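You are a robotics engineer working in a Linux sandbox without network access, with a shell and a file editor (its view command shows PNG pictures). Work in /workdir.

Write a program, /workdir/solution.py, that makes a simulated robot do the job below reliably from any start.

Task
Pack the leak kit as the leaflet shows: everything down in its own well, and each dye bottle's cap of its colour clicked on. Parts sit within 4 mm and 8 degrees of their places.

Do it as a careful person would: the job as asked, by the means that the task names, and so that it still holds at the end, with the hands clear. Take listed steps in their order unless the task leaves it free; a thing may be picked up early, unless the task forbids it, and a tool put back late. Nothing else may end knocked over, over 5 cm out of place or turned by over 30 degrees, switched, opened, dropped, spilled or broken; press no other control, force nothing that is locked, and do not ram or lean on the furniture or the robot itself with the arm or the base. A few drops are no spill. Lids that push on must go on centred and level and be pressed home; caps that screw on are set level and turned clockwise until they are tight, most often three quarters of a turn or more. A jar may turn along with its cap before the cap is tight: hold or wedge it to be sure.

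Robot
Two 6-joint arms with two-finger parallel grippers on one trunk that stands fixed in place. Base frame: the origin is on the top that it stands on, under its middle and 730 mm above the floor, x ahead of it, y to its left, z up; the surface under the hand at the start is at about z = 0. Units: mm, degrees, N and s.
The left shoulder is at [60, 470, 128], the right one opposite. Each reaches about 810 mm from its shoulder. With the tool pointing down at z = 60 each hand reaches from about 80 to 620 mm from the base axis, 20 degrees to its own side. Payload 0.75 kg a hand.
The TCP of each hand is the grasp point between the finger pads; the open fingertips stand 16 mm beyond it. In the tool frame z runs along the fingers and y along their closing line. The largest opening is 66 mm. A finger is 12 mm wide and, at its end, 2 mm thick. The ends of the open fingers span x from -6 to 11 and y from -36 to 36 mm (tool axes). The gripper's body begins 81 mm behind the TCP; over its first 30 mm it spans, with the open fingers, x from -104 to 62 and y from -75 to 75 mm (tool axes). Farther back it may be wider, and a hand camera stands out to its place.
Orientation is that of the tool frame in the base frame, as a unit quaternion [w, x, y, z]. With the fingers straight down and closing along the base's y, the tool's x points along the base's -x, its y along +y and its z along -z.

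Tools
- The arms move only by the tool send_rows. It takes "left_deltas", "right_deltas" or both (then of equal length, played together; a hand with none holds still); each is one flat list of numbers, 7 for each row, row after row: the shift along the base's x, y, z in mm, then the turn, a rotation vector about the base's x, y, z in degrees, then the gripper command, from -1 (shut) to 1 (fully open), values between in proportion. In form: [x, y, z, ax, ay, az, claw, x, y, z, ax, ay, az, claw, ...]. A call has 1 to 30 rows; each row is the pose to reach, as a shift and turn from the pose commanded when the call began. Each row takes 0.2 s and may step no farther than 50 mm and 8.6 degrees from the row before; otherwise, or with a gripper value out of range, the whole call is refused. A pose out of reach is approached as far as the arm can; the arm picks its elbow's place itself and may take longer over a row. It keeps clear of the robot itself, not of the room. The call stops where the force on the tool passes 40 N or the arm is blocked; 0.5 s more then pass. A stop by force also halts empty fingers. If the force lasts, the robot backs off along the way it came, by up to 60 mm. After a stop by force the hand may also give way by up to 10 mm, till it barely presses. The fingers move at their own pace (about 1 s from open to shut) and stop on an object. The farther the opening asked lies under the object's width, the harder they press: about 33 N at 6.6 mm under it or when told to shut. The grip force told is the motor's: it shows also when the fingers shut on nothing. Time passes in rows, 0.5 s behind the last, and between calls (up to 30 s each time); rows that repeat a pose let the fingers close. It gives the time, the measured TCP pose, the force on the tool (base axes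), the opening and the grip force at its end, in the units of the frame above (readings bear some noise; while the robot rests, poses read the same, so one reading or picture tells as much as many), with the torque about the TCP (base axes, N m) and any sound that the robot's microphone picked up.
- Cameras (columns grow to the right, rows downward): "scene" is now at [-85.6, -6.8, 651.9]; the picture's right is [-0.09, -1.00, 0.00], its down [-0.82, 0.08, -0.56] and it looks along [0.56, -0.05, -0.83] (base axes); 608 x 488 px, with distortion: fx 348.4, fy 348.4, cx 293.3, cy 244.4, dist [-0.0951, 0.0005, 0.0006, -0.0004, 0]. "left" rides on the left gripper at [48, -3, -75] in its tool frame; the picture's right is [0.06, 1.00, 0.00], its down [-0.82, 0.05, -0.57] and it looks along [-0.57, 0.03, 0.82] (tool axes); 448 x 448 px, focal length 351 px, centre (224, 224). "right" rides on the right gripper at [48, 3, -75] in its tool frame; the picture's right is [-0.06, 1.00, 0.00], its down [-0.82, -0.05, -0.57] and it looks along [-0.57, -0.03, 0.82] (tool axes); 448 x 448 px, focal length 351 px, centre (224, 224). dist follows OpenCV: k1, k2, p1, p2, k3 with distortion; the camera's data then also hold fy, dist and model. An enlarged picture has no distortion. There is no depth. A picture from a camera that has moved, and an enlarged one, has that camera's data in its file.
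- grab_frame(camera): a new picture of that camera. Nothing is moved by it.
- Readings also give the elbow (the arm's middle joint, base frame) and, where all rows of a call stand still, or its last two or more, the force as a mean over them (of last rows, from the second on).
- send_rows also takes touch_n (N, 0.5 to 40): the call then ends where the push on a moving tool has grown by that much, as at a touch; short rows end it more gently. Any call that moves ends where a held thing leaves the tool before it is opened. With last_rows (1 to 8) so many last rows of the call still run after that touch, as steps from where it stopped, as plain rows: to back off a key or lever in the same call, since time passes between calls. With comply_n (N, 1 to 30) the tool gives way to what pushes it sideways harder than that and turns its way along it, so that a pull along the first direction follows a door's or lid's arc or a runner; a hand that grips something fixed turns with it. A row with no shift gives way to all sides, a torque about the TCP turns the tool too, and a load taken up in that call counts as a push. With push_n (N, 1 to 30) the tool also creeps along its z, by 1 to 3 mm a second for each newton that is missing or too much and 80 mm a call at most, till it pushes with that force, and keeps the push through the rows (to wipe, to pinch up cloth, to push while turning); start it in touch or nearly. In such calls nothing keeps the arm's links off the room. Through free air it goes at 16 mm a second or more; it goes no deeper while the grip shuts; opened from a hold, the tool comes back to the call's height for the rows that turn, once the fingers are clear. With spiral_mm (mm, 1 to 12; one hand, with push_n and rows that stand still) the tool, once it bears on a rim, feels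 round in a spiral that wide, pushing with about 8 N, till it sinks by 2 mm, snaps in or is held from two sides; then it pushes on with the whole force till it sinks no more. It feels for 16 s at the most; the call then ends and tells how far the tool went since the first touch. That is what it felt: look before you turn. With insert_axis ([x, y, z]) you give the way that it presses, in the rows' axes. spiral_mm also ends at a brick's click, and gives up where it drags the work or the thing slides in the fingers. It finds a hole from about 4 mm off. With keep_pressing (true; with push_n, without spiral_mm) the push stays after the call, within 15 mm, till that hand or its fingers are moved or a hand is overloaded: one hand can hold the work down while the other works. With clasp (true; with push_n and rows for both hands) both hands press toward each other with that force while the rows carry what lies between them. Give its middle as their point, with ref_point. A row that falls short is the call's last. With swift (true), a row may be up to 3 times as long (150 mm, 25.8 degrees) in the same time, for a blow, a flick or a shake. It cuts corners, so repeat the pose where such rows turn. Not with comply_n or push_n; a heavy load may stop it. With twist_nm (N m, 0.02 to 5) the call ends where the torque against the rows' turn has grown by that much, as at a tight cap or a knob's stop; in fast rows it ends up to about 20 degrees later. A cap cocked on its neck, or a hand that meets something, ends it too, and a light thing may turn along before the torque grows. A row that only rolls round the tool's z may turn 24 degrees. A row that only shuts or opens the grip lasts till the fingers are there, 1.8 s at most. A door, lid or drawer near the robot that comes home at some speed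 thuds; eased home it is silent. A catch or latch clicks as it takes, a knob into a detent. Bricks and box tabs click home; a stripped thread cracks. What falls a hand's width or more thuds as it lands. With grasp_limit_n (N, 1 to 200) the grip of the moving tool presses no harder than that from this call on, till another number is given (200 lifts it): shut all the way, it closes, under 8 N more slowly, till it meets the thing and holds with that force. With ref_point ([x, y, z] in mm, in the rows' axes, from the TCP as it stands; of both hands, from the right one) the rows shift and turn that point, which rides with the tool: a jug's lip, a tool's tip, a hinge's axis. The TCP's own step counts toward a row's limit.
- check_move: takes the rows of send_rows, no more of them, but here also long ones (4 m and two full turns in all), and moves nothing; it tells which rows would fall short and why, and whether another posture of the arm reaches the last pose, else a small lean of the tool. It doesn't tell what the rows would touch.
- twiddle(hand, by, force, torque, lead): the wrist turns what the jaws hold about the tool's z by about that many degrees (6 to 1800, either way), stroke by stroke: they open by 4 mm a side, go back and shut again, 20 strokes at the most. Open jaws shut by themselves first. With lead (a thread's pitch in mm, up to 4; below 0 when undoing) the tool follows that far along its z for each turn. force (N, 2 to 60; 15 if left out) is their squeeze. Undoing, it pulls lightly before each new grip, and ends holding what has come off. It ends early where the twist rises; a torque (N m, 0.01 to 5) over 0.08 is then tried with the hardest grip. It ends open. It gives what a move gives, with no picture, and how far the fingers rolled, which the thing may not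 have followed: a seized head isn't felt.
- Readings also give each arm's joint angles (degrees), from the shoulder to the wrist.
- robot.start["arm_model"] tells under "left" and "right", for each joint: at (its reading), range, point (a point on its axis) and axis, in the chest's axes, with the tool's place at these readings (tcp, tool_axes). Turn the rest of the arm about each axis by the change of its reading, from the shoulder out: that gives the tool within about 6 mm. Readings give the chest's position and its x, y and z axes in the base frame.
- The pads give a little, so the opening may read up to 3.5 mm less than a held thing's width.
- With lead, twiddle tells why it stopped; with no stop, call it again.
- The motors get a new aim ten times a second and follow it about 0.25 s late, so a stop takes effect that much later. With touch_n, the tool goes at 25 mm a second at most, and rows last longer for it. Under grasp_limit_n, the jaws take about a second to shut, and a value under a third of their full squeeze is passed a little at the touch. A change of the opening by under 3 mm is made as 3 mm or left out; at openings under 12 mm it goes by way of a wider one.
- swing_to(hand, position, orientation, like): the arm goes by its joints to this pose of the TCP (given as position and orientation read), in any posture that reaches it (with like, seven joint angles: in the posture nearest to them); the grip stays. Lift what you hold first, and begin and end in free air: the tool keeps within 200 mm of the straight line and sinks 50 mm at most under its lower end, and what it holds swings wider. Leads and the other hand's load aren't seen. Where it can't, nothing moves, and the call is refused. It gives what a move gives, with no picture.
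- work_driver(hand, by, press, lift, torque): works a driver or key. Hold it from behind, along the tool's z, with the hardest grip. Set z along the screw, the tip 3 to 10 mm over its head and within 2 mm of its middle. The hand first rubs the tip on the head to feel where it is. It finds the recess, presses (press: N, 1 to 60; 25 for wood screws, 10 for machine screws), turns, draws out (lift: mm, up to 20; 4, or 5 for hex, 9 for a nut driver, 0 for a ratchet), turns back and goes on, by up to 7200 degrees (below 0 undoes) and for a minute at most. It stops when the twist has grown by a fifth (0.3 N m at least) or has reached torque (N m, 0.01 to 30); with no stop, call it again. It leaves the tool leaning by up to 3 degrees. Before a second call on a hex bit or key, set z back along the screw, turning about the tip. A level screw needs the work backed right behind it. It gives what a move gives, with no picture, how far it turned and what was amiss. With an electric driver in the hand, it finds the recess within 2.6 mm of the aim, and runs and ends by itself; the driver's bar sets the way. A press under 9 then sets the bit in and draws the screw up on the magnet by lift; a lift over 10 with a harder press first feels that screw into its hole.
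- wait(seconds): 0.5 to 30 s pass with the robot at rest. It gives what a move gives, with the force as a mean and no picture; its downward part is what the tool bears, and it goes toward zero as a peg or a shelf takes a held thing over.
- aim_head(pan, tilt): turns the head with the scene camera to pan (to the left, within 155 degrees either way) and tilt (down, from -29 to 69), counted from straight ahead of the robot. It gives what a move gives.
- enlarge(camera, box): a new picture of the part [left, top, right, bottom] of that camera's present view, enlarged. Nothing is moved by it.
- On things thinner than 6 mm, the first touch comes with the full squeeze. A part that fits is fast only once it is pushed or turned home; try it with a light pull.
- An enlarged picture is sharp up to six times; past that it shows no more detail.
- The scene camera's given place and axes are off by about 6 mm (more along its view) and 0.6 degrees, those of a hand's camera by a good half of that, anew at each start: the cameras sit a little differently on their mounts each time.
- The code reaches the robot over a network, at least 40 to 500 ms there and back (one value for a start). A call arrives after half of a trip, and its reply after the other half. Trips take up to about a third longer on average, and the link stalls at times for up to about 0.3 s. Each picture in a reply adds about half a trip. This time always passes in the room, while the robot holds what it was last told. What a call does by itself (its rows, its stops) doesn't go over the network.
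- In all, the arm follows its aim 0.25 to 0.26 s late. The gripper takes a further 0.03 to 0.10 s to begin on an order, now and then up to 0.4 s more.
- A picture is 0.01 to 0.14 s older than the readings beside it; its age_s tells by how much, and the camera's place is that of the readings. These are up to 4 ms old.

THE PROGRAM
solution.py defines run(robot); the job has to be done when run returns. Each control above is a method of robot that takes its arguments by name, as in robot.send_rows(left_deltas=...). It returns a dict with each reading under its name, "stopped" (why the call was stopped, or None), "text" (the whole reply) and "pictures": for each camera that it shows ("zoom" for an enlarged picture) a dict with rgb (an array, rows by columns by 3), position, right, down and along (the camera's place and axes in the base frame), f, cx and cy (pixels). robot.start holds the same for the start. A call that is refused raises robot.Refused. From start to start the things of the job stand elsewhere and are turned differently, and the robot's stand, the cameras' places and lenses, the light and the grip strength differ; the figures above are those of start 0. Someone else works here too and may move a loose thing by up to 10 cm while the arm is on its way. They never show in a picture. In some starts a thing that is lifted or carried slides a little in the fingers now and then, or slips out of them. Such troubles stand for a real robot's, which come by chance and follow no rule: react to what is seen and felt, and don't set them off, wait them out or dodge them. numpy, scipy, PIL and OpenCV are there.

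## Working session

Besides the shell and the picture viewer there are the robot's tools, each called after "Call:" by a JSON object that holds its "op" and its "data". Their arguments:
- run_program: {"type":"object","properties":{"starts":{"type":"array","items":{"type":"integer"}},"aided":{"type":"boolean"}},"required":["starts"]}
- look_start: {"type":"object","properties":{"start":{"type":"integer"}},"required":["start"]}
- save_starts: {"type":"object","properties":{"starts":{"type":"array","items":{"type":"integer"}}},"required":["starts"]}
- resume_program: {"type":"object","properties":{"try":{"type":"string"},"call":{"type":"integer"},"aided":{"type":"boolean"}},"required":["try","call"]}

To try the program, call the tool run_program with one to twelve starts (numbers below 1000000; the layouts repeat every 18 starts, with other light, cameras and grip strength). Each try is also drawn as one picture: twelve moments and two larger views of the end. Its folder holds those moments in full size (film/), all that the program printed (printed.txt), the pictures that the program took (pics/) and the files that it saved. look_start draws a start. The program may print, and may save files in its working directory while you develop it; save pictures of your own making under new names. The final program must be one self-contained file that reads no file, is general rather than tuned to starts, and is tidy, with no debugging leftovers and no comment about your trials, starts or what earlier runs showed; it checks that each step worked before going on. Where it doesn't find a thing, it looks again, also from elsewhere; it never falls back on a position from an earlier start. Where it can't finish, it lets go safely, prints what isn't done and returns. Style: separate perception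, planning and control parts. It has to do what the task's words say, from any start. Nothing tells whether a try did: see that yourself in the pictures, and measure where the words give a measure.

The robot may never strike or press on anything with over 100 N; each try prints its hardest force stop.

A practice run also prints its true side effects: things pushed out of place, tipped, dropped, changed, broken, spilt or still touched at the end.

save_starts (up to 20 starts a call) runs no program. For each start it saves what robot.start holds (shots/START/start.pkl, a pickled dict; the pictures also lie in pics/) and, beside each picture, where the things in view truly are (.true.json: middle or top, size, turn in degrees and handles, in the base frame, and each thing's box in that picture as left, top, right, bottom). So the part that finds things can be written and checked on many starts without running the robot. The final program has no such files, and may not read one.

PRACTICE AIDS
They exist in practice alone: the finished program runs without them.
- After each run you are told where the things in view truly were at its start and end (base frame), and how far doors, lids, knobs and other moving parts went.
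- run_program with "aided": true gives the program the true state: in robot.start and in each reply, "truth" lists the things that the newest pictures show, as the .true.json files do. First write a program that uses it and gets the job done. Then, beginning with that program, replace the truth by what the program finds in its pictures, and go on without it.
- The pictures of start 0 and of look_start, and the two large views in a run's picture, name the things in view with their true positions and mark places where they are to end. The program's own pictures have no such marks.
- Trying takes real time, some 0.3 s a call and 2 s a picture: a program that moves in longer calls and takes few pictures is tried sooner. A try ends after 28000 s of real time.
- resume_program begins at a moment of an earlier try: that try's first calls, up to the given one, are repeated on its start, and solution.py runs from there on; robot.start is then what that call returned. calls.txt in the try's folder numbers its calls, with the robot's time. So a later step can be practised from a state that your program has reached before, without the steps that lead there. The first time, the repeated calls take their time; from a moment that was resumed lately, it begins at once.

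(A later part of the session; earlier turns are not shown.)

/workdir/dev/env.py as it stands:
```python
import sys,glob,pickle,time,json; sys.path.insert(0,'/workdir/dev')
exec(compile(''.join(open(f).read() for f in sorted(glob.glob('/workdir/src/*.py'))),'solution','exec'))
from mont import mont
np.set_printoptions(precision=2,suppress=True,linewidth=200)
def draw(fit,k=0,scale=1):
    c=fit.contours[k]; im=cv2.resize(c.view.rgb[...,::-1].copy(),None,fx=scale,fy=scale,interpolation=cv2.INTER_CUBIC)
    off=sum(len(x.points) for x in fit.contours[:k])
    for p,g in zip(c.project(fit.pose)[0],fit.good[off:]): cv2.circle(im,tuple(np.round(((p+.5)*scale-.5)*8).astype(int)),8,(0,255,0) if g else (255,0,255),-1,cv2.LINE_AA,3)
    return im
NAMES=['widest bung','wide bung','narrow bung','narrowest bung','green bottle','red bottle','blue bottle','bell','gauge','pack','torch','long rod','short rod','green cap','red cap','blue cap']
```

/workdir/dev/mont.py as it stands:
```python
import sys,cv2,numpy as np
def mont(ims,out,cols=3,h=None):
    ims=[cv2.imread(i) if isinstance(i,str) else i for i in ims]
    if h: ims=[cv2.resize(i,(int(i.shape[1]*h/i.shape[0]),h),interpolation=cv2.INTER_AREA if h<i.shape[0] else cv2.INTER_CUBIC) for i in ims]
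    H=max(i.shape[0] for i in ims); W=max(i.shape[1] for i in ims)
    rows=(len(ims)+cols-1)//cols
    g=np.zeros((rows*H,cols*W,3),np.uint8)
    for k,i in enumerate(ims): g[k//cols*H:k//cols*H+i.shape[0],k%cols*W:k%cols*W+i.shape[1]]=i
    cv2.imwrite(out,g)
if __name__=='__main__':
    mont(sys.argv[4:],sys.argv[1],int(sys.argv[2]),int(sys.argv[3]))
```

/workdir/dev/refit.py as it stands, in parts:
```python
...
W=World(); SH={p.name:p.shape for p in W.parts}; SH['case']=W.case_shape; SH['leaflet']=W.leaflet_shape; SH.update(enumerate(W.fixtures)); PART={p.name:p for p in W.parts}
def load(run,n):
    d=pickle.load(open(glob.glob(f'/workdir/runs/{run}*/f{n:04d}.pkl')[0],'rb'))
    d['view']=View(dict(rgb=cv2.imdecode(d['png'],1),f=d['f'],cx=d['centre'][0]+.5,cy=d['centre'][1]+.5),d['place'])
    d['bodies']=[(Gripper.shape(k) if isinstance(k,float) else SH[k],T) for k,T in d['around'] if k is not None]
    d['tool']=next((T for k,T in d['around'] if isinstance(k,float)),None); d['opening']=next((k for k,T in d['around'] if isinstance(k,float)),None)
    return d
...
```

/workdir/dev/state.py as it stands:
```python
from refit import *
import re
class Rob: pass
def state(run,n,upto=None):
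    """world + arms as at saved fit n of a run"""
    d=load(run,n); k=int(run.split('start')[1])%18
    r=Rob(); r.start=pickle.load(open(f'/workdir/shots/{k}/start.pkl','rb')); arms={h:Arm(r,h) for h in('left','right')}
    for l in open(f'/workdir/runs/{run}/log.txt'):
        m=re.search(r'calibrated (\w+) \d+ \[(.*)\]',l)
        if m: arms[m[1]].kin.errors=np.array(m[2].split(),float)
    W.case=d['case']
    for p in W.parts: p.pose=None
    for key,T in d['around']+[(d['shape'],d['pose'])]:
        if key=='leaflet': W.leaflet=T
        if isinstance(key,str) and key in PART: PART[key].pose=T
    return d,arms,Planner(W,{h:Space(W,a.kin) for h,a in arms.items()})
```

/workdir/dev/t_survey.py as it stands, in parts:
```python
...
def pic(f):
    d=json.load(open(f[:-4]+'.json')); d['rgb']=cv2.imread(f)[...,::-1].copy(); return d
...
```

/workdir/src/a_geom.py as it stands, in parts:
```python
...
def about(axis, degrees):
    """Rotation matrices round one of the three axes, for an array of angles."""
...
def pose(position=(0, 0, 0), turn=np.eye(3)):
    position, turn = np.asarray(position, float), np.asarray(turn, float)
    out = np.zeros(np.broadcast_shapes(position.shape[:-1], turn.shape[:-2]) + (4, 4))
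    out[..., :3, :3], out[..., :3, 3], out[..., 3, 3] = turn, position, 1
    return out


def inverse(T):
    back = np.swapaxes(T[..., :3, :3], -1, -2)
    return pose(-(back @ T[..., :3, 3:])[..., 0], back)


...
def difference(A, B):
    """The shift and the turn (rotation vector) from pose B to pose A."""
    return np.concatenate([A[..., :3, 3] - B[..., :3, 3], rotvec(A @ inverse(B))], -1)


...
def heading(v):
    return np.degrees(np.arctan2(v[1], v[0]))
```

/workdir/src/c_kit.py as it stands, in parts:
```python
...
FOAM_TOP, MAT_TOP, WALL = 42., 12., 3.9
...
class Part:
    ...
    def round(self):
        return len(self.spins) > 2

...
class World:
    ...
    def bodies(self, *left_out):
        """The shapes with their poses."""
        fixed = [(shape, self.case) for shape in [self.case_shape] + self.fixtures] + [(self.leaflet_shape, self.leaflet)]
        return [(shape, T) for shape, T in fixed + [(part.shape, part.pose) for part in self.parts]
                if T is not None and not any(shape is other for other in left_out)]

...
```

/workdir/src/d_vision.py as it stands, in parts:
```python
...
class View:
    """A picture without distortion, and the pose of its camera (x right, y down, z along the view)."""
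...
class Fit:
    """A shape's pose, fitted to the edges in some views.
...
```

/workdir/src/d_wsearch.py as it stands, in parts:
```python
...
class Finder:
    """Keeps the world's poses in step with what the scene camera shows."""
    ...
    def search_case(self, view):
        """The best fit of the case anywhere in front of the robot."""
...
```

```bash
cd /workdir; cat dev/t_survey.py; cat src/d_vision.py
```

```text
from env import *
import json
def pic(f):
    d=json.load(open(f[:-4]+'.json')); d['rgb']=cv2.imread(f)[...,::-1].copy(); return d
class Replay:
    def __init__(s,run): s.z=sorted(glob.glob(f'/workdir/runs/{run}/pics/0*_zoom.png')); s.w=sorted(glob.glob(f'/workdir/runs/{run}/pics/0*_scene.png'))[1]
    def aim_head(s,**k): pass
    def grab_frame(s,**k): return dict(pictures=dict(scene=pic(s.w)))
    def enlarge(s,**k): return dict(pictures=dict(zoom=pic(s.z.pop(0))))
def setup(run):
    W=World(); F=Finder(W,Overview(Replay(run),lambda:[])); F.find_workplace(); return W,F,F.panorama()
def check(run,W):
    st=int(run.split('start')[1])%18; T=json.load(open(glob.glob(f'/workdir/shots/{st}/pics/*scene.true.json')[0])); T=T if isinstance(T,list) else T['things']
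    rod=[t for t in T if 'long' in t['name']]; out=[]
    back=pose([rod[0]['centre'][0]-172,rod[0]['centre'][1]-15,42])@inverse(W.case) if rod else np.eye(4)
    for p in W.parts:
        if p.pose is None: out.append(p.name+' NONE'); continue
        c=apply(back@p.pose,[p.shape.middle])[0]; e=min([np.linalg.norm(c-t['centre']) for t in T if t['name'].split()[-1]==p.name.split()[-1]],default=0)
        if e>6: out.append('%s %.0f'%(p.name,e))
    return ' | '.join(out)
if __name__=='__main__':
    for run in sys.argv[1:]:
        t=time.time(); W,F,views=setup(run); F.inventory(views,False); print(run,check(run,W),'%.0fs'%(time.time()-t),flush=True)


# ======================================================================================
# Perception: pictures, and fitting shapes to their edges
# ======================================================================================

def tones(rgb):
    """Colours as (red against green, yellow against blue, brightness), all blind to the light's strength."""
    log = np.log(np.asarray(rgb, np.float32) + 20)
    return log @ np.array([[.9, .45, .2], [-.9, .45, .2], [0, -.9, .2]], np.float32)


PAINT_TONES = tones(list(PAINTS.values()))
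PALE, SHINY, DULL = (np.isin(list(PAINTS), names) for names in (
    ['white', 'card', 'carton', 'unknown'], ['steel', 'grey', 'zinc'], ['foam', 'wall']))


class View:
    """A picture without distortion, and the pose of its camera (x right, y down, z along the view)."""

    def __init__(self, picture, place=None):
        self.rgb, self.f = picture['rgb'], picture['f']
        self.centre = np.array([picture['cx'], picture['cy']]) - .5
        self.size = np.array(self.rgb.shape[1::-1])
        if place is None:
            axes = np.array([picture[k] for k in ('right', 'down', 'along')]).T
            place = pose(picture['position'], Rotation.from_matrix(axes).as_matrix())
        self.place, self.robot_parts = place, []
        self.smooth = cv2.GaussianBlur(self.rgb.astype(np.float32), (0, 0), .7)
        self.tones = np.dstack([tones(self.smooth), np.clip((self.smooth[..., 1] - 215) / 25, 0, 1)])  # the last is glare

    @property
    def eye(self):
        return self.place[:3, 3]

    def screen(self, bodies):
        """Notes the parts of the robot that may be in the camera's way."""
        self.robot_parts = [(shape, inverse(self.place) @ T) for shape, T in bodies]
        return self

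    def screens(self):
        return [(shape, self.place @ T) for shape, T in self.robot_parts]

    def project(self, points):
        local = (np.asarray(points, float) - self.eye) @ self.place[:3, :3]
        return local[..., :2] / np.maximum(local[..., 2:], 1e-3) * self.f + self.centre

    def rays(self, pixels):
        flat = (np.asarray(pixels, float) - self.centre) / self.f
        return unit(np.concatenate([flat, np.ones_like(flat[..., :1])], -1)) @ self.place[:3, :3].T

    def off_centre(self, points):
        return np.abs(self.project(points) / self.size - .5).max(-1)

    def shows(self, pixels, margin=3):
        return ((pixels > margin) & (pixels < self.size - 1 - margin)).all(-1)


def sample(image, pixels):
    pixels = pixels.astype(np.float32)
    return cv2.remap(image, pixels[..., 0], pixels[..., 1], cv2.INTER_LINEAR, borderMode=cv2.BORDER_REPLICATE)


class Contour:
    """The edges of a shape that should show in a view, each with the change of tone expected across it."""

    def __init__(self, view, shape, T, around, most=700):
        self.view = view
        points, ways = shape.edges((view.eye - T[:3, 3]) @ T[:3, :3])
        keep = np.flatnonzero(view.shows(view.project(apply(T, points))))
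        keep = keep[::len(keep) // (2 * most) + 1]
        self.points, self.ways = points[keep], ways[keep]
        pixels, normals, scale = self.project(T)
        step = normals * np.maximum(.45 * scale, 1.1)[:, None]
        depth, paint, which = (a.reshape(2, -1) for a in cast(
            [(shape, T)] + around, view.eye, view.rays(np.vstack([pixels - step, pixels + step]))))
        beyond = depth - np.linalg.norm(apply(T, self.points) - view.eye, axis=1)
        slack = 4 + 5 * np.maximum(.45, 1.1 / scale)
        seen = ((np.abs(beyond) < slack) & (which == 0)).any(0) & ((beyond > -slack) | (which == 0)).all(0)
        change = PAINT_TONES[paint[1]] - PAINT_TONES[paint[0]]
        seen &= (paint != PAINT['finger']).all(0)
        faint = (paint == PAINT['yellow']).all(0) & (np.ptp(np.minimum(beyond, 99), axis=0) > 6)
        faint |= (paint == PAINT['steel']).any(0) & DULL[paint].any(0)
        alike = (np.linalg.norm(change[:, :2], axis=1) < .35) & (paint[0] != paint[1])
        fickle = faint | alike & (SHINY[paint].any(0) | PALE[paint].any(0) & (np.abs(change[:, 2]) < .33))
        seen &= fickle | (np.linalg.norm(change, axis=1) > .12)
        self.points, self.ways, self.change = self.points[seen], self.ways[seen], change[seen]
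        self.fickle, self.faint = fickle[seen], faint[seen]

    def project(self, T):
        """Where the edge points fall, the edges' normals there, and pixels per mm."""
        world = apply(T, self.points)
        pixels = self.view.project(world)
        along = unit(self.view.project(world + .1 * self.ways @ T[:3, :3].T) - pixels)
        return pixels, along[:, ::-1] * (1, -1), self.view.f / np.linalg.norm(world - self.view.eye, axis=1)

    def strength(self, pixels, normals, offsets):
        """How well the picture's change of tone matches the expected one, at these offsets across each edge."""
        line = pixels[:, None] + normals[:, None] * offsets[:, None]
        along, across = 1.2 * normals[:, None, ::-1] * (1, -1), 1.2 * normals[:, None]
        sides = [sum(sample(self.view.tones, line + k * along + side * across) for k in (-1, 1)) / 2 for side in (1, -1)]
        change, glare = (sides[0] - sides[1])[..., :3], np.maximum(*sides)[..., 3]
        expected = np.linalg.norm(self.change, axis=1)[:, None]
        match, size = np.maximum((change * self.change[:, None]).sum(-1) / (expected + 1e-6), 0), np.linalg.norm(change, axis=-1)
        foreseen = match ** 3 / (size ** 2 + 1e-6) / (.15 + .3 * expected)
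        return np.where(self.fickle[:, None], size / .2, np.maximum(foreseen, glare * np.minimum(size / .2, .5)))

    def excused(self, T):
        """Which edges may well not show: the faint ones, and those with glare on both sides."""
        pixels, normals, _ = self.project(T)
        glare = sample(self.view.tones, pixels[:, None] + normals[:, None] * np.array([[-3], [3]]))[..., 3]
        return self.faint | (glare.min(1) > .7)

    def search(self, T, reach):
        """The picture's edge next to each expected one: where it lies, and how far it can be trusted."""
        pixels, normals, scale = self.project(T)
        span = float(np.clip(reach * np.median(scale), 2.5, 70))
        offsets = np.linspace(-span, span, 2 * int(min(span, 30) + 1) + 1)
        strength = self.strength(pixels, normals, offsets)
        peak = (strength[:, 1:-1] >= strength[:, :-2]) & (strength[:, 1:-1] >= strength[:, 2:])
        liking = np.sqrt(strength[:, 1:-1]) * peak * np.exp(-(offsets[1:-1] / span) ** 2 * .7)
        best, rows = liking.argmax(1) + 1, np.arange(len(pixels))
        found = pixels + normals * offsets[best][:, None]
        close = np.linspace(-2.5, 2.5, 11)
        for _ in range(2):
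            colours = sample(self.view.smooth, found[:, None] + normals[:, None] * close[:, None])
            rise = np.maximum((np.diff(colours, axis=1) * (colours[:, -2] - colours[:, 1])[:, None]).sum(-1), 0) ** 2
            found = found + normals * (rise @ (close[1:] - .25) / (rise.sum(1) + 1e-6))[:, None]
        return found, np.clip((strength[rows, best] - .08) / .3, 0, 1) * peak.any(1) * self.view.shows(found)

    def slopes(self, T, pivot):
        """By how many mm each edge moves across itself with a shift (mm) and a turn (degrees) about pivot."""
        _, normals, scale = self.project(T)
        world = apply(T, self.points)
        local = (world - self.view.eye) @ self.view.place[:3, :3]
        slope = np.c_[normals, -(normals * local[:, :2]).sum(1) / local[:, 2]] * self.view.f / local[:, 2:]
        slope = slope @ self.view.place[:3, :3].T / scale[:, None]
        return np.c_[slope, np.radians(np.cross(world - pivot, slope))]

    def errors(self, T, found):
        """Distances (mm) to the found edges, and pixels per mm."""
        pixels, normals, scale = self.project(T)
        return ((found - pixels) * normals).sum(1) / scale, scale

    def ballot(self, T, pivot, reach):
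        """A function that tells, for many small moves, how many edges then fall within some slack of the picture's."""
        pixels, normals, scale = self.project(T)
        half = int(np.clip(1.5 * reach * np.median(scale) / 1.3, 5, 70))
        table = np.minimum(self.strength(pixels, normals, 1.3 * np.arange(-half, half + 1)) / .5, 1).astype(np.float32)
        table, rows = np.pad(table, ((0, 0), (1, 1))), np.arange(len(table))
        slopes = (self.slopes(T, pivot) * scale[:, None] / 1.3).T.astype(np.float32)

        def count(moves, slack):
            span = 2 * int(slack * np.median(scale) / 1.3) + 1
            soft = cv2.blur(cv2.dilate(table, np.ones((1, span), np.uint8)), (span + 2, 1))
            return soft[rows, np.clip(moves.astype(np.float32) @ slopes + half + 1.5, 0, 2 * half + 2).astype(np.int32)].sum(1)
        return count


class Fit:
    """A shape's pose, fitted to the edges in some views.

    spread is the doubt about the guess: three shifts (mm) and three turns (degrees) in the axes of the views' frame,
    or their covariance. quality is the share of the expected edges that the pictures bear out.
    """

    SCATTER = np.random.default_rng(0).normal(size=(900, 6)) * (np.arange(900) > 0)[:, None]

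    def __init__(self, views, shape, guess, around, spread, reach=4., pivot=None, most=700):
        self.views, self.shape, self.around, self.pivot = views, shape, around, shape.middle if pivot is None else pivot
        self.pose, self.quality, self.count, self.expected = guess, 0., 0, 0
        covariance = np.diag(np.square(spread, dtype=float)) if np.ndim(spread) == 1 else spread
        self.information = np.linalg.inv(covariance)
        if reach > 2 and self.trace(160):
            self.vote(covariance, reach)
        self.refine(guess, self.information, [r for r in (4.5, 3) if r < reach / 2.5] + [2, 1.3, .8, .6], most)

    def centre(self):
        return apply(self.pose, [self.pivot])[0]

    def move(self, step):
        self.pose = shifted(turned(self.pose, rot(step[3:]), self.centre()), step[:3])

    def trace(self, most):
        contours = [Contour(view, self.shape, self.pose, self.around + view.screens(), most) for view in self.views]
        self.contours = [contour for contour in contours if len(contour.points)]
        return sum(len(c.points) for c in self.contours) >= 12

    def vote(self, covariance, reach):
        """Tries many moves, ever closer round the best ones, and takes the one that the most edges agree with."""
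        ballots = [c.ballot(self.pose, self.centre(), reach) for c in self.contours]
        slopes = np.vstack([c.slopes(self.pose, self.centre()) for c in self.contours])
        scatter = self.SCATTER @ np.linalg.cholesky(covariance).T
        scatter *= min(1, .6 * reach / (scatter @ slopes.T).std())
        moves = scatter
        for shrink in (.45, .2, .08):
            votes = sum(count(moves, shrink * reach / 3) for count in ballots) / len(slopes)
            votes -= .012 * ((moves @ self.information) * moves).sum(1)
            best = moves[np.argsort(-votes)[:10]]
            moves = np.resize(best, scatter.shape) + shrink * scatter
        self.move(best[0])

    def refine(self, guess, prior, reaches, most):
        """Least squares on the nearest edges, looking ever less far for them."""
        for k, reach in enumerate(reaches):
            if k % 2 == 0 and not self.trace(most):
                return
            found, trust = zip(*[c.search(self.pose, reach) for c in self.contours])
            trust = np.concatenate(trust)
            slope = np.vstack([c.slopes(self.pose, self.centre()) for c in self.contours])
            for _ in range(3):
                error, scale = np.hstack([c.errors(self.pose, at) for c, at in zip(self.contours, found)])
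                width = np.maximum(.3 * reach, .6 / scale)
                weight = trust / (1 + (error / width) ** 2) ** 2 / (3 * width) ** 2
                self.information = prior + (slope.T * weight) @ slope
                strayed = np.r_[self.centre() - apply(guess, [self.pivot])[0], rotvec(self.pose @ inverse(guess))]
                self.move(np.linalg.solve(self.information, (slope.T * weight) @ error - prior @ strayed))
        self.good = (trust > .25) & (np.abs(error) < np.maximum(.45, 1.2 / scale))
        self.count = int(self.good.sum())
        self.expected = int((self.good | ~np.concatenate([c.excused(self.pose) for c in self.contours])).sum())
        self.quality = self.count / max(self.expected, 12)

    @property
    def merit(self):
        return 2 * self.count - self.expected
```

```bash
cd /workdir; grep -n " #8[2-5][0-9] " runs/032_start53/log.txt | cut -c1-170 | head -50; ls runs/032_start53/pics | grep zoom.png | awk -F_ '$1>=825' | head -30 | tr '\n' ' '
```

```text
636:1117 #820    held d317 q0.72/108 [ 1.2  0.2  0.5 -0.   0.   0.1] w 22.80 
637:1117 #820 SET torch final cost 9.16 tilt 40 lift 11.2 q [ 31.9  61.1  30.9  39.5  69.8 117.6]
638:1120 #821 STOPPED stopped in row 7 (right hand): the arm was blocked; the commanded pose is now the measured one
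639:1120 #821 SETBACK stopped in row 7 (right hand): the arm was blocked; the commanded pose is now the measured one
640:1122 #823 SET torch [ 461.1 -292.1   24. ] cost 21.38 tilt 40 lift 2.7 q [  7.7  13.7 124.1  70.   35.1  76.4]
641:1128 #825    case d318 q0.00/0 [0. 0. 0. 0. 0. 0.]
642:1128 #825    case d319 q0.00/0 [0. 0. 0. 0. 0. 0.]
643:1128 #825    held d320 q0.85/117 [ 0.1 -0.2  0.  -0.2 -2.7  0.1] w 22.80 
644:1130 #827    line [-0.2  1.6  1.9 -1.8  0.3] -> [-0.1  0.3  1.4 -0.9  0.1] h12 2
645:1130 #828    case d321 q0.00/0 [0. 0. 0. 0. 0. 0.]
646:1130 #828    case d322 q0.00/0 [0. 0. 0. 0. 0. 0.]
647:1130 #828    held d323 q0.89/118 [ 0.4  0.  -0.2  0.  -0.6 -0. ] w 22.80 
648:1132 #829    line [-0.2  0.2  1.4 -2.2  0.1] -> [ 0.   0.   1.5 -1.9 -0.3] h12 1
649:1132 #830    case d324 q0.00/0 [0. 0. 0. 0. 0. 0.]
650:1132 #830    case d325 q0.00/0 [0. 0. 0. 0. 0. 0.]
651:1132 #830    held d326 q0.92/118 [ 0.1  0.  -0.   0.  -0.1 -0. ] w 22.80 
652:1132 #830    line [ 0.  -0.   1.4 -2.2 -0.3] -> [ 0.  -0.   1.4 -2.2 -0.3] h12 0
653:1134 #831    lower [-0.8 -0.2  0.1 -1.7  2.1  0.6] 1
654:1136 #833    grip 41.90 -> 41.80 0.00
655:1138 #836    case d327 q0.00/0 [0. 0. 0. 0. 0. 0.]
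656:1138 #836    case d328 q0.00/0 [0. 0. 0. 0. 0. 0.]
657:1138 #836    fit torch d329 q0.79/149 [ 0.2  0.9  0.7  0.4 -0.3  0.4]
658:1138 #836 LEFT torch [ -96.7 -288.3  -16.5    0.5    0.   -29.7] TRUE [-11.3  -2.8  -0.6] tilt 34 yaw 60.0
659:1138 #839 GONE ['red bottle', 'green bottle', 'blue cap', 'green cap']
660:1145 #843 FOUND [('red bottle', [346.0, -188.0, 36.0]), ('green bottle', [511.0, 401.0, 48.0]), ('blue cap', [532.0, -151.0, 22.0]), ('green cap', [629.0, -179.0, 24.
661:1145 #844    fit red bottle d330 q0.99/222 [-0.3  0.1  0.2  0.1 -0.1  0. ]
662:1145 #845    fit green bottle d331 q0.89/275 [ 0.3  0.  -0.2  0.4 -0.7 -0. ]
663:1145 #846    fit blue cap d332 q0.93/90 [-0.  -0.1 -0.  -0.6  0.9  1.5]
664:1145 #847    fit green cap d333 q0.67/89 [ 0.2 -0.   0.   2.6 -1.3 -0. ]
665:1145 #847 TAKE torch right [ 461.2 -291.2   24.6] tilt 41 w 23.90 q [  5.9  11.5 128.1  73.8  33.7  68.5]
666:1156 #850    fit torch d334 q0.66/111 [-0.6 -0.1 -0.7  0.1 -0.1  0. ]
667:1156 #850    fit torch d335 q0.82/124 [-0.6 -0.2 -5.8 -4.   2.3 -0.1]
668:1158 #852    fit torch d336 q0.54/113 [-0.4 -0.9  0.2 -0.1  0.1  0. ]
669:1158 #852    fit torch d337 q0.73/109 [-0.3 -1.1  3.1  3.3 -1.9 -0.3]
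670:1162 #854    line [-0.5  0.8  0.3  0.1  0.3] -> [-0.1 -0.3  0.3  0.1  0.3] h9 1
671:1163 #855    lower [ 0.3  0.7  1.1 -0.2 -0.1 -0.4] 1
672:1165 #856    grip 0.00 -> 22.80 21.50
673:1165 #856   taken True TRUE [-10.4  -0.5   2.1] tilt 33 yaw 60.0
674:1166 #858    held d338 q0.52/95 [ 0.6  0.2  0.6 -0.1  1.8  0.1] w 22.80 
675:1166 #858    held d339 q0.76/92 [ 2.8  0.1 -1.3 -0.4  3.   0.5] w 22.80 
676:1166 #858 SET torch final cost 8.31 tilt 37 lift 11.2 q [ 31.1  57.7  36.2  37.   69.5 115.6]
1091_zoom.png 1092_zoom.png 1093_zoom.png 1136_zoom.png 1137_zoom.png 1138_zoom.png 1140_zoom.png 1141_zoom.png 1142_zoom.png 1143_zoom.png 1172_zoom.png 1173_zoom.png 1174_zoom.png 1319_zoom.png 1320_zoom.png 1321_zoom.png 1373_zoom.png 1374_zoom.png 1375_zoom.png 1377_zoom.png 1378_zoom.png 1379_zoom.png 1380_zoom.png 1429_zoom.png 1430_zoom.png 1431_zoom.png 1433_zoom.png 1434_zoom.png 1435_zoom.png 1542_zoom.png 
```

```bash
cd /workdir; grep -n "enlarge" runs/032_start53/calls.txt | awk 'NR>0' | grep -E " 11[0-9][0-9](\.| )" | cut -c1-150 | head -20; head -3 runs/032_start53/calls.txt | cut -c1-200; cat > dev/v.py <<'E'
from state import *
from t_survey import pic
run='032_start53'
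d,arms,P=state(run,329)
z=load(run,330)
print(W.case)
import json
for n in (1091,1092,1093,1136,1137,1138,1140,1141,1142,1143):
    j=json.load(open(f'/workdir/runs/{run}/pics/{n}_zoom.json')); print(n,j['f'],j['cx'],j['cy'],np.round(j['along'],2))
print(z['f'],z['centre'])
E
cd dev; timeout 100 python3 v.py
```

```text
837:837 1139.1 s enlarge
838:838 1139.3 s enlarge
839:839 1139.6 s enlarge
841:841 1145.0 s enlarge
842:842 1145.2 s enlarge
843:843 1145.5 s enlarge
844:844 1149.1 s enlarge
845:845 1149.4 s enlarge
846:846 1149.7 s enlarge
847:847 1150.0 s enlarge
1 0.9 s swing_to
2 4.6 s send_rows
3 5.5 s swing_to
[[  1.    -0.     0.   494.32]
 [  0.     1.     0.    81.94]
 [  0.     0.     1.    42.  ]
 [  0.     0.     0.     1.  ]]
1091 847.1 79.6 277.5 [ 0.64 -0.   -0.77]
1092 863.0 392.1 276.7 [ 0.64 -0.   -0.77]
1093 810.9 687.4 275.5 [ 0.64 -0.   -0.77]
1136 847.1 79.6 277.5 [ 0.64 -0.   -0.77]
1137 863.0 392.1 276.7 [ 0.64 -0.   -0.77]
1138 810.9 687.4 275.5 [ 0.64 -0.   -0.77]
1140 847.1 79.6 277.5 [ 0.64 -0.   -0.77]
1141 863.0 392.1 276.7 [ 0.64 -0.   -0.77]
1142 810.9 687.4 275.5 [ 0.64 -0.   -0.77]
1143 2211.4 299.3 490.3 [ 0.64 -0.   -0.77]
1876.2 [-167.   58.]
```

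```bash
cd /workdir; cat > dev/v.py <<'E'
from state import *
from t_survey import pic
run='032_start53'
d,arms,P=state(run,329)
z=load(run,330)
import json
names=sorted(glob.glob(f'/workdir/runs/{run}/pics/*_zoom.json'),key=lambda f:int(f.split('/')[-1].split('_')[0]))
for f in names:
    j=json.load(open(f))
    if abs(j['f']-z['f'])<.2: print('match',f)
mid=[f for f in names if abs(json.load(open(f))['f']-863)<.2]
fix=z['place']@inverse(View(pic(mid[0][:-5]+'.png')).place)
F=Finder(W,None); case0=W.case
for f in mid:
    v=View(pic(f[:-5]+'.png')); v.place=fix@v.place
    fit = Fit([v], W.case_shape, case0, W.bodies(W.case_shape), [6, 6, .1, .05, .05, 2], 10)
    print(f.split('/')[-1],'%.2f %d/%d'%(fit.quality,fit.count,fit.expected),difference(fit.pose,case0))
E
cd dev; timeout 200 python3 v.py
```

```text
match /workdir/runs/032_start53/pics/902_zoom.json
011_zoom.json 0.80 492/612 [ 0.13  0.17  0.01  0.   -0.    0.02]
080_zoom.json 0.58 352/612 [ 0.07  0.18  0.    0.   -0.    0.01]
123_zoom.json 0.81 496/610 [ 0.53 -0.2   0.01  0.   -0.    0.08]
152_zoom.json 0.81 499/613 [ 0.58 -0.15  0.01  0.   -0.    0.07]
179_zoom.json 0.82 505/613 [ 0.64 -0.06  0.01  0.   -0.    0.05]
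205_zoom.json 0.83 515/621 [ 0.71  0.26  0.01  0.   -0.    0.04]
231_zoom.json 0.83 512/619 [ 0.74  0.03  0.01  0.   -0.    0.03]
258_zoom.json 0.82 502/612 [ 0.07 -0.01  0.01  0.   -0.   -0.12]
284_zoom.json 0.82 501/612 [ 0.03  0.01  0.01  0.   -0.   -0.11]
312_zoom.json 0.83 514/620 [ 0.53  0.44  0.01  0.   -0.   -0.06]
337_zoom.json 0.82 507/616 [ 0.12  0.38  0.01  0.   -0.   -0.15]
363_zoom.json 0.83 509/614 [ 0.2   0.31  0.01  0.   -0.   -0.09]
390_zoom.json 0.81 498/612 [ 0.19  0.13  0.01  0.   -0.   -0.05]
415_zoom.json 0.82 503/613 [ 0.04  0.14  0.01  0.   -0.   -0.11]
444_zoom.json 0.83 508/613 [ 0.04  0.12  0.01  0.   -0.   -0.11]
475_zoom.json 0.82 501/608 [ 0.19 -0.17  0.01  0.   -0.01  0.17]
504_zoom.json 0.83 510/614 [ 0.35  0.27  0.01  0.   -0.    0.02]
534_zoom.json 0.84 515/613 [ 0.39  0.25  0.01  0.   -0.    0.02]
566_zoom.json 0.50 304/609 [ 0.31  0.22  0.01  0.   -0.   -0.01]
606_zoom.json 0.83 509/611 [ 0.12  0.54  0.01  0.   -0.01  0.02]
647_zoom.json 0.84 515/613 [ 0.17  0.51  0.01  0.   -0.01  0.01]
677_zoom.json 0.73 447/613 [ 0.16  0.49  0.01  0.   -0.01  0.02]
722_zoom.json 0.83 511/612 [ 0.16  0.5   0.01  0.   -0.01  0.  ]
751_zoom.json 0.63 388/612 [ 0.12  0.47  0.01  0.   -0.   -0.  ]
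785_zoom.json 0.82 504/612 [ 0.19  0.5   0.01  0.   -0.   -0.  ]
833_zoom.json 0.82 492/601 [ 0.07  0.5   0.01  0.   -0.   -0.  ]
862_zoom.json 0.81 479/595 [ 0.1   0.48  0.01  0.   -0.   -0.01]
896_zoom.json 0.15 89/582 [ 2.28  7.69  0.   -0.   -0.   -0.52]
900_zoom.json 0.14 84/581 [ 2.25  7.71  0.   -0.   -0.   -0.53]
1092_zoom.json 0.15 87/581 [ 2.66  8.22  0.   -0.    0.   -0.4 ]
1137_zoom.json 0.15 91/591 [ 0.7   9.05 -0.   -0.   -0.   -1.5 ]
1141_zoom.json 0.15 91/589 [ 1.38  8.46  0.    0.   -0.   -1.01]
1173_zoom.json 0.16 97/594 [-2.49  9.49 -0.    0.   -0.   -1.76]
1320_zoom.json 0.15 87/584 [ 0.18  9.01 -0.   -0.    0.   -0.4 ]
1374_zoom.json 0.15 88/589 [-1.48  9.09 -0.    0.   -0.   -1.55]
1378_zoom.json 0.16 91/587 [-1.73  9.2  -0.   -0.    0.   -1.4 ]
1430_zoom.json 0.18 104/592 [-2.95  9.88 -0.   -0.    0.   -2.11]
1434_zoom.json 0.15 86/588 [-2.08  9.19 -0.    0.    0.   -1.52]
1543_zoom.json 0.13 75/583 [-2.31  8.88 -0.    0.    0.   -1.36]
```

```bash
cd /workdir; cat > dev/v.py <<'E'
from state import *
from t_survey import pic
run='032_start53'
d,arms,P=state(run,329)
z=load(run,330)
fix=z['place']@inverse(View(pic(f'/workdir/runs/{run}/pics/902_zoom.png')).place)
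F=Finder(W,None); case0=W.case
for n in ('862','896','900','1092','1543'):
    v=View(pic(f'/workdir/runs/{run}/pics/{n}_zoom.png')); v.place=fix@v.place
    t=time.time(); s=F.search_case(v); print(n,'search %.2f'%s.quality,difference(s.pose,case0),time.time()-t)
    t=time.time(); fit=Fit([v],W.case_shape,case0,[(sh,case0) for sh in W.fixtures],[20,20,.1,.05,.05,4],40); print('  wide %.2f'%fit.quality,difference(fit.pose,case0),time.time()-t)
    found=s.pose
    guess = pose(np.r_[found[:2, 3], FOAM_TOP], about(2, heading(found[:3, 0])))
    fit = Fit([v], W.case_shape, guess, [(shape, guess) for shape in W.fixtures], [6, 6, .1, .05, .05, 2], 10); print('  again %.2f'%fit.quality,difference(fit.pose,case0))
E
cd dev; timeout 200 python3 v.py
```

```text
862 search 0.56 [-0.58  0.5   0.84  0.09 -0.01  0.07] 0.7329180240631104
  wide 0.56 [ 0.22  0.51  0.01  0.   -0.   -0.01] 0.11568260192871094
  again 0.56 [ 0.22  0.52  0.01  0.   -0.   -0.01]
896 search 0.56 [-20.39  10.02   0.98   0.06   0.03  -2.52] 0.499295711517334
  wide 0.56 [-19.55  10.02   0.01   0.    -0.    -2.55] 0.06444835662841797
  again 0.56 [-19.55  10.02   0.01   0.    -0.    -2.55]
900 search 0.56 [-20.35  10.02   0.97   0.07   0.05  -2.52] 0.5345749855041504
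  wide 0.55 [-19.54  10.02   0.     0.    -0.    -2.54] 0.06804323196411133
  again 0.55 [-19.55  10.01   0.01   0.    -0.    -2.55]
1092 search 0.55 [-20.33  10.14   1.04   0.09   0.03  -2.49] 0.38463735580444336
  wide 0.55 [-19.42  10.15   0.01   0.    -0.    -2.52] 0.0637056827545166
  again 0.54 [-19.43  10.14   0.01   0.    -0.    -2.54]
1543 search 0.52 [-22.62  10.69   0.95   0.08   0.03  -2.73] 0.6132590770721436
  wide 0.51 [-21.9   10.7    0.     0.    -0.    -2.74] 0.14185643196105957
  again 0.51 [-21.86  10.69   0.01   0.    -0.    -2.76]
```

```bash
cd /workdir; grep -n "widest\|PRESS ON" runs/032_start53/log.txt | cut -c1-150 | head -70
```

```text
2:   9 #12    fit widest bung d1 q0.90/361 [-0.2 -0.1 -0.1  0.4 -0.1 -6.5]
34: 114 #68 TAKE widest bung left [396.7 479.4  36.9] tilt 40 w 17.00 q [-22.3  -4.6 143.5  64.1  36.6  70.3]
35: 119 #71    fit widest bung d31 q0.95/322 [-0.1 -0.3  0.4 -0.3  0.1 -0.4]
36: 121 #73    fit widest bung d32 q0.98/239 [-0.3  0.   0.1 -0.2 -0.4  0.6]
42: 128 #78 SET widest bung final cost 7.27 tilt 40 lift -0.0 q [ 46.   39.   71.8  38.6  44.  116.9]
62: 154 #97    fit widest bung d41 q0.89/246 [-1.4  0.2  0.2 -0.3  0.1 -8.5]
64: 160 #99 LEFT widest bung [-1.4  0.3  0.4 -0.1  0.2 -8.9] TRUE [-9.6 -2.1 -0.3] tilt 0 yaw 81.0
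65: 160 #102 TAKE widest bung right [431.6 -34.9  49.3] tilt 0 w 17.00 q [ 48.2  48.5  43.6   3.6  89.5 150.1]
67: 167 #105    fit widest bung d45 q0.83/287 [ 0.1 -0.1 -0.   0.7 -0.3  0.3]
69: 169 #107    fit widest bung d47 q0.83/246 [-0.  -0.1 -0.1  0.2 -0.2  0.1]
74: 177 #112 PRESS ON widest bung
84: 188 #123    fit widest bung d51 q0.84/265 [-1.   0.2  0.4  0.7 -0.1 -7.9]
86: 193 #125 LEFT widest bung [-1.   0.3  0.5  0.4  0.1 -8.3] TRUE [-9.1 -2.1 -0.4] tilt 0 yaw 82.0
87: 193 #128 TAKE widest bung right [432.1 -34.9  49.4] tilt 0 w 17.00 q [ 48.   48.   44.6   3.9  88.6 149.3]
89: 201 #131    fit widest bung d55 q0.85/284 [-0.  -0.1 -0.   0.3 -0.2  0.6]
91: 203 #133    fit widest bung d57 q0.83/241 [ 0.1 -0.  -0.   0.2 -0.1 -0.2]
96: 208 #136 PRESS ON widest bung
106: 219 #147    fit widest bung d61 q0.87/245 [ 0.3  0.1  0.3  0.7 -0.3 -9.8]
108: 224 #149 LEFT widest bung [  0.2   0.2   0.5   0.4   0.2 -10.5] TRUE [-9.3 -2.1 -0.4] tilt 0 yaw 80.0
109: 224 #152 TAKE widest bung right [433.3 -34.9  49.4] tilt 0 w 17.00 q [ 48.   48.3  44.1   3.9  88.8 151.4]
111: 232 #155    fit widest bung d65 q0.90/269 [-0.  -0.1  0.1  0.2 -0.3  0.1]
113: 234 #157    fit widest bung d67 q0.85/229 [-0.  -0.1 -0.1  0.2 -0.   0.3]
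118: 239 #160 PRESS ON widest bung
129: 250 #171    fit widest bung d72 q0.92/258 [-0.1  0.7  0.3  0.5 -0.1 -8.5]
131: 256 #173 LEFT widest bung [-0.1  0.9  0.4  0.6  0.1 -8.9] TRUE [-9.9 -1.7 -0.3] tilt 0 yaw 81.0
132: 256 #176 TAKE widest bung right [432.9 -34.3  49.3] tilt 1 w 17.00 q [ 48.   48.1  44.4   3.9  88.5 149.9]
134: 263 #179    fit widest bung d76 q0.91/279 [-0.1 -0.   0.2  0.2  0.   0.7]
136: 265 #181    fit widest bung d78 q0.88/234 [-0.  -0.1 -0.2  0.2 -0.4 -0.6]
141: 270 #184 PRESS ON widest bung
151: 282 #195    fit widest bung d82 q0.86/250 [ 1.4  0.3  0.3  0.7 -0.1 -8. ]
153: 288 #197 LEFT widest bung [ 1.4  0.5  0.6  0.5  0.1 -8.2] TRUE [-9.4 -2.3 -0.5] tilt 0 yaw 82.0
154: 288 #200 TAKE widest bung right [434.4 -34.7  49.5] tilt 1 w 17.00 q [ 47.9  48.4  43.8   3.9  88.8 149. ]
156: 295 #203    fit widest bung d86 q0.81/292 [ 0.  -0.   0.   0.1 -0.1  0.4]
158: 297 #205    fit widest bung d88 q0.84/243 [-0.  -0.1 -0.3  0.3 -0.2 -0.3]
163: 304 #209 PRESS ON widest bung
173: 315 #220    fit widest bung d92 q0.86/262 [ 1.3  0.5  0.5  0.7 -0.3 -7.5]
175: 320 #222 LEFT widest bung [ 1.3  0.5  0.6  0.3  0.1 -8.4] TRUE [-10.4  -2.4  -0.5] tilt 0 yaw 82.0
176: 320 #225 TAKE widest bung right [434.4 -34.7  49.5] tilt 0 w 17.00 q [ 47.9  48.7  43.3   3.8  89.2 149.3]
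178: 327 #228    fit widest bung d96 q0.82/281 [ 0.1 -0.   0.   0.3 -0.2  0.6]
180: 330 #230    fit widest bung d98 q0.85/240 [-0.  -0.1 -0.3  0.3 -0.1 -0.4]
185: 335 #233 PRESS ON widest bung
195: 346 #244    fit widest bung d102 q0.83/258 [  1.2   0.8   0.3   0.7  -0.1 -10. ]
197: 351 #246 LEFT widest bung [  1.2   1.    0.6   0.4   0.1 -10.5] TRUE [-10.3  -1.8  -0.5] tilt 0 yaw 79.0
198: 351 #249 TAKE widest bung right [434.3 -34.2  49.5] tilt 0 w 17.00 q [ 47.9  48.7  43.3   3.8  89.2 151.4]
200: 359 #252    fit widest bung d106 q0.86/279 [ 0.1  0.   0.2  0.1 -0.2  0.3]
202: 361 #254    fit widest bung d108 q0.86/236 [-0.1 -0.1 -0.4  0.3 -0.2 -0. ]
207: 369 #259 PRESS ON widest bung
218: 381 #270    fit widest bung d113 q0.84/249 [ 0.8  0.2  0.3  0.8 -0.1 -7.6]
220: 387 #272 LEFT widest bung [ 0.7  0.4  0.6  0.7  0.2 -7.9] TRUE [-9.8 -1.2 -0.5] tilt 0 yaw 82.0
221: 387 #275 TAKE widest bung right [433.8 -34.8  49.5] tilt 1 w 17.00 q [ 47.8  48.2  44.2   4.1  88.6 148.7]
223: 394 #278    fit widest bung d117 q0.80/289 [ 0.1 -0.1 -0.1 -0.2 -0.3 -0. ]
225: 396 #280    fit widest bung d119 q0.84/252 [-0.1 -0.1  0.   0.3 -0.1  0.3]
230: 402 #283 PRESS ON widest bung
240: 413 #294    fit widest bung d123 q0.85/264 [ 0.8  0.3  0.4  0.7 -0.1 -7.4]
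242: 418 #296 LEFT widest bung [ 0.8  0.4  0.6  0.5  0.1 -7.8] TRUE [-9.8 -1.2 -0.5] tilt 0 yaw 82.0
243: 418 #299 TAKE widest bung right [433.8 -34.8  49.5] tilt 1 w 17.00 q [ 47.9  48.3  44.1   3.8  88.7 148.6]
245: 425 #302    fit widest bung d127 q0.82/296 [ 0.  -0.  -0.   0.2 -0.3 -0. ]
247: 428 #304    fit widest bung d129 q0.87/239 [-0.1 -0.1  0.   0.2  0.1 -0.1]
252: 434 #308 PRESS ON widest bung
263: 445 #319    fit widest bung d134 q0.86/276 [ 0.7  0.3  0.5  0.3 -0.3 -7.3]
265: 451 #321 LEFT widest bung [ 0.7  0.4  0.7  0.3 -0.1 -7.9] TRUE [-9.7 -2.2 -0.6] tilt 0 yaw 82.0
266: 451 #324 TAKE widest bung right [433.7 -34.8  49.6] tilt 0 w 17.00 q [ 48.   48.3  43.9   3.6  88.8 148.9]
268: 458 #327    fit widest bung d138 q0.90/290 [ 0.1  0.1  0.1  0.2 -0.1  0.4]
270: 460 #329    fit widest bung d140 q0.88/226 [-0.  -0.2 -0.3  0.4 -0.2 -0.3]
275: 467 #333 PRESS ON widest bung
285: 479 #344    fit widest bung d144 q0.83/264 [ 0.6  1.2  0.2  0.7 -0.3 -8.6]
287: 484 #346 LEFT widest bung [ 0.6  1.4  0.5  0.3  0.2 -9.1] TRUE [-9.7 -2.2 -0.4] tilt 0 yaw 81.0
288: 484 #349 TAKE widest bung right [433.7 -33.8  49.4] tilt 0 w 17.00 q [ 48.   48.8  43.1   3.9  89.4 150. ]
290: 492 #352    fit widest bung d148 q0.90/302 [-0.1 -0.   0.1  0.2 -0.1 -0.3]
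292: 494 #354    fit widest bung d150 q0.84/247 [ 0.  -0.1 -0.1  0.3 -0.5  0.3]
```

```bash
cd /workdir; sed -n 42,110p runs/032_start53/log.txt | cut -c1-150; cd dev; timeout 60 python3 mont.py ../tmp/m.png 4 400 ../runs/032_start53/d00{47,48,49,51}.jpg
```

```text
 128 #78 SET widest bung final cost 7.27 tilt 40 lift -0.0 q [ 46.   39.   71.8  38.6  44.  116.9]
 135 #80    case d34 q0.89/149 [-0.1 -0.  -0.1  0.   0.   0.1]
 135 #80    held d35 q0.92/159 [ 0.4  0.1 -0.2 -0.2 -1.1  0.3] w 11.20 sq
 136 #81    line [ 0.8  0.2 -1.4  0.   0.8] -> [ 0.5  0.2 -1.  -0.6  0.4] h12 1
 136 #82    case d36 q0.91/149 [-0.1 -0.2  0.1 -0.   0.   0. ]
 136 #82    held d37 q0.95/154 [ 0.   0.   0.  -0.2 -0.1  0.3] w 11.20 sq
 136 #82    line [ 0.4  0.1 -1.1 -0.5  0.8] -> [ 0.4  0.1 -1.1 -0.5  0.8] h12 0
 138 #83    lower [ 0.5  0.4  1.7  1.2  0.4 -0.6] 1
 140 #84    sink [ 0.6 -0.7  3.2  1.   0.8 -0.3]
 140 #84    stray [-1.1  1.3 -1.  -0.8  0.3] h10.5 F [-1  2  3]
 141 #85    stray [-1.1 -3.3 -1.   1.7  0.6] h1.9 F [ 6 -6  9]
 142 #86    stray [-0.3 -3.5 -0.7  2.   1.2] h2.1 F [ 2 -4 12]
 144 #87    stray [ 1.4 -4.1 -1.1  1.8  1.6] h0.7 F [ 1 -3 18]
 145 #88    stray [ 1.8 -3.1 -0.6  0.5  0.8] h0.2 F [-5  3 18]
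 146 #89    stray [ 3.1 -2.  -0.4 -0.2  0.5] h-1.4 F [-7  4 19]
 148 #90    stray [ 2.1 -1.3 -0.1 -0.2  0.2] h-1.5 F [-6  6 23]
 149 #92    held d38 q0.59/141 [ 0.  -0.2  0.4 -0.1 -0.5  0.3] w 13.90 sq
 149 #92    held d39 q0.71/151 [-1.   0.1  2.1 -2.7 -3.1  6. ] w 13.90 sq
 151 #94    grip 35.00 -> 34.70 0.00
 154 #97    case d40 q0.86/268 [ 0.5 -0.3 -0.  -0.1 -0.1 -0. ]
 154 #97    fit widest bung d41 q0.89/246 [-1.4  0.2  0.2 -0.3  0.1 -8.5]
 160 #99    both d42 q0.92/425 d43 q0.92/425 [ 0.   0.1  0.3  0.2  0.1 -0.5]
 160 #99 LEFT widest bung [-1.4  0.3  0.4 -0.1  0.2 -8.9] TRUE [-9.6 -2.1 -0.3] tilt 0 yaw 81.0
 160 #102 TAKE widest bung right [431.6 -34.9  49.3] tilt 0 w 17.00 q [ 48.2  48.5  43.6   3.6  89.5 150.1]
 167 #105    case d44 q0.85/244 [ 0.2 -0.5 -0.1  0.   0.   0. ]
 167 #105    fit widest bung d45 q0.83/287 [ 0.1 -0.1 -0.   0.7 -0.3  0.3]
 169 #107    case d46 q0.89/186 [0.  0.2 0.1 0.  0.  0. ]
 169 #107    fit widest bung d47 q0.83/246 [-0.  -0.1 -0.1  0.2 -0.2  0.1]
 172 #109    line [ 0.3 -0.6 -0.1 -0.  -0.2] -> [-0.3 -0.2 -0.3  0.3 -0.2] h9 1
 175 #111    lower [ 0.7 -0.5  0.3 -0.  -0.3  0.3] 2
 177 #112    grip 0.00 -> 11.90 14.90
 177 #112   taken True TRUE [-9.7 -2.  -0.2] tilt 0 yaw 82.0
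 177 #112 PRESS ON widest bung
 177 #113    case d48 q0.91/131 [ 0.1 -0.2  0.   0.  -0.   0. ]
 177 #113    held d49 q0.69/214 [-0.7 -0.1  1.9  0.1 -2.  -0.3] w 11.90 sq
 179 #114    sink [-0.3 -0.7 -1.6 -1.3 -0.4 -4.8]
 179 #114    stray [ 0.5 -0.   1.3  0.4  4.8] h-1.7 F [-7 -7 -1]
 180 #115    stray [ 0.7 -0.7 -0.3 -0.3 -3.1] h-1.9 F [ 1  1 14]
 181 #116    stray [ 0.6 -0.9 -0.4 -0.1 -1.6] h-2.1 F [-1  1 13]
 182 #117    stray [ 0.6 -0.8 -0.5 -0.1 -0.7] h-2.1 F [-4 -2  6]
 185 #120    grip 35.00 -> 35.40 0.10
 188 #123    case d50 q0.84/224 [ 0.1  0.1 -0.   0.   0.  -0.1]
 188 #123    fit widest bung d51 q0.84/265 [-1.   0.2  0.4  0.7 -0.1 -7.9]
 193 #125    both d52 q0.89/462 d53 q0.89/462 [-0.   0.1  0.1 -0.3  0.2 -0.4]
 193 #125 LEFT widest bung [-1.   0.3  0.5  0.4  0.1 -8.3] TRUE [-9.1 -2.1 -0.4] tilt 0 yaw 82.0
 193 #128 TAKE widest bung right [432.1 -34.9  49.4] tilt 0 w 17.00 q [ 48.   48.   44.6   3.9  88.6 149.3]
 201 #131    case d54 q0.83/252 [ 0.4 -0.3  0.1  0.   0.  -0. ]
 201 #131    fit widest bung d55 q0.85/284 [-0.  -0.1 -0.   0.3 -0.2  0.6]
 203 #133    case d56 q0.89/194 [-0.3  0.  -0.4  0.   0.   0. ]
 203 #133    fit widest bung d57 q0.83/241 [ 0.1 -0.  -0.   0.2 -0.1 -0.2]
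 204 #134    line [-0.8 -0.1  0.1  0.1 -0.2] -> [-0.8 -0.1  0.1  0.1 -0.2] h9 0
 206 #135    lower [ 0.1  0.7 -0.1  0.2 -0.1  0. ] 1
 208 #136    grip 0.00 -> 11.90 14.50
 208 #136   taken True TRUE [-10.1  -2.   -0.3] tilt 0 yaw 82.0
 208 #136 PRESS ON widest bung
 208 #137    case d58 q0.87/117 [ 0.1 -0.1  0.4  0.  -0.   0. ]
 208 #137    held d59 q0.72/209 [-0.6 -0.   1.5  0.2 -2.1  0.3] w 11.90 sq
 210 #138    sink [-0.9 -0.5 -1.6 -1.2 -0.1 -4.7]
 210 #138    stray [ 0.8 -0.1  1.2  0.1  4.7] h-1.6 F [-6 -7 -2]
 211 #139    stray [ 1.1 -0.7  0.1 -0.2 -3. ] h-1.6 F [-2 -2  9]
 212 #140    stray [ 1.  -0.8 -0.5 -0.1 -2.4] h-1.7 F [-1  0 14]
 213 #141    stray [ 0.4 -0.6 -0.7  0.3 -0. ] h-1.3 F [-2 -1  7]
 216 #144    grip 35.00 -> 35.40 0.10
 219 #147    case d60 q0.83/217 [ 0.1  0.2 -0.2  0.   0.1  0. ]
 219 #147    fit widest bung d61 q0.87/245 [ 0.3  0.1  0.3  0.7 -0.3 -9.8]
 224 #149    both d62 q0.89/437 d63 q0.89/437 [-0.   0.1  0.2 -0.2  0.5 -0.7]
 224 #149 LEFT widest bung [  0.2   0.2   0.5   0.4   0.2 -10.5] TRUE [-9.3 -2.1 -0.4] tilt 0 yaw 80.0
 224 #152 TAKE widest bung right [433.3 -34.9  49.4] tilt 0 w 17.00 q [ 48.   48.3  44.1   3.9  88.8 151.4]
 232 #155    case d64 q0.84/239 [ 0.5 -0.2  0.2  0.   0.  -0. ]
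```

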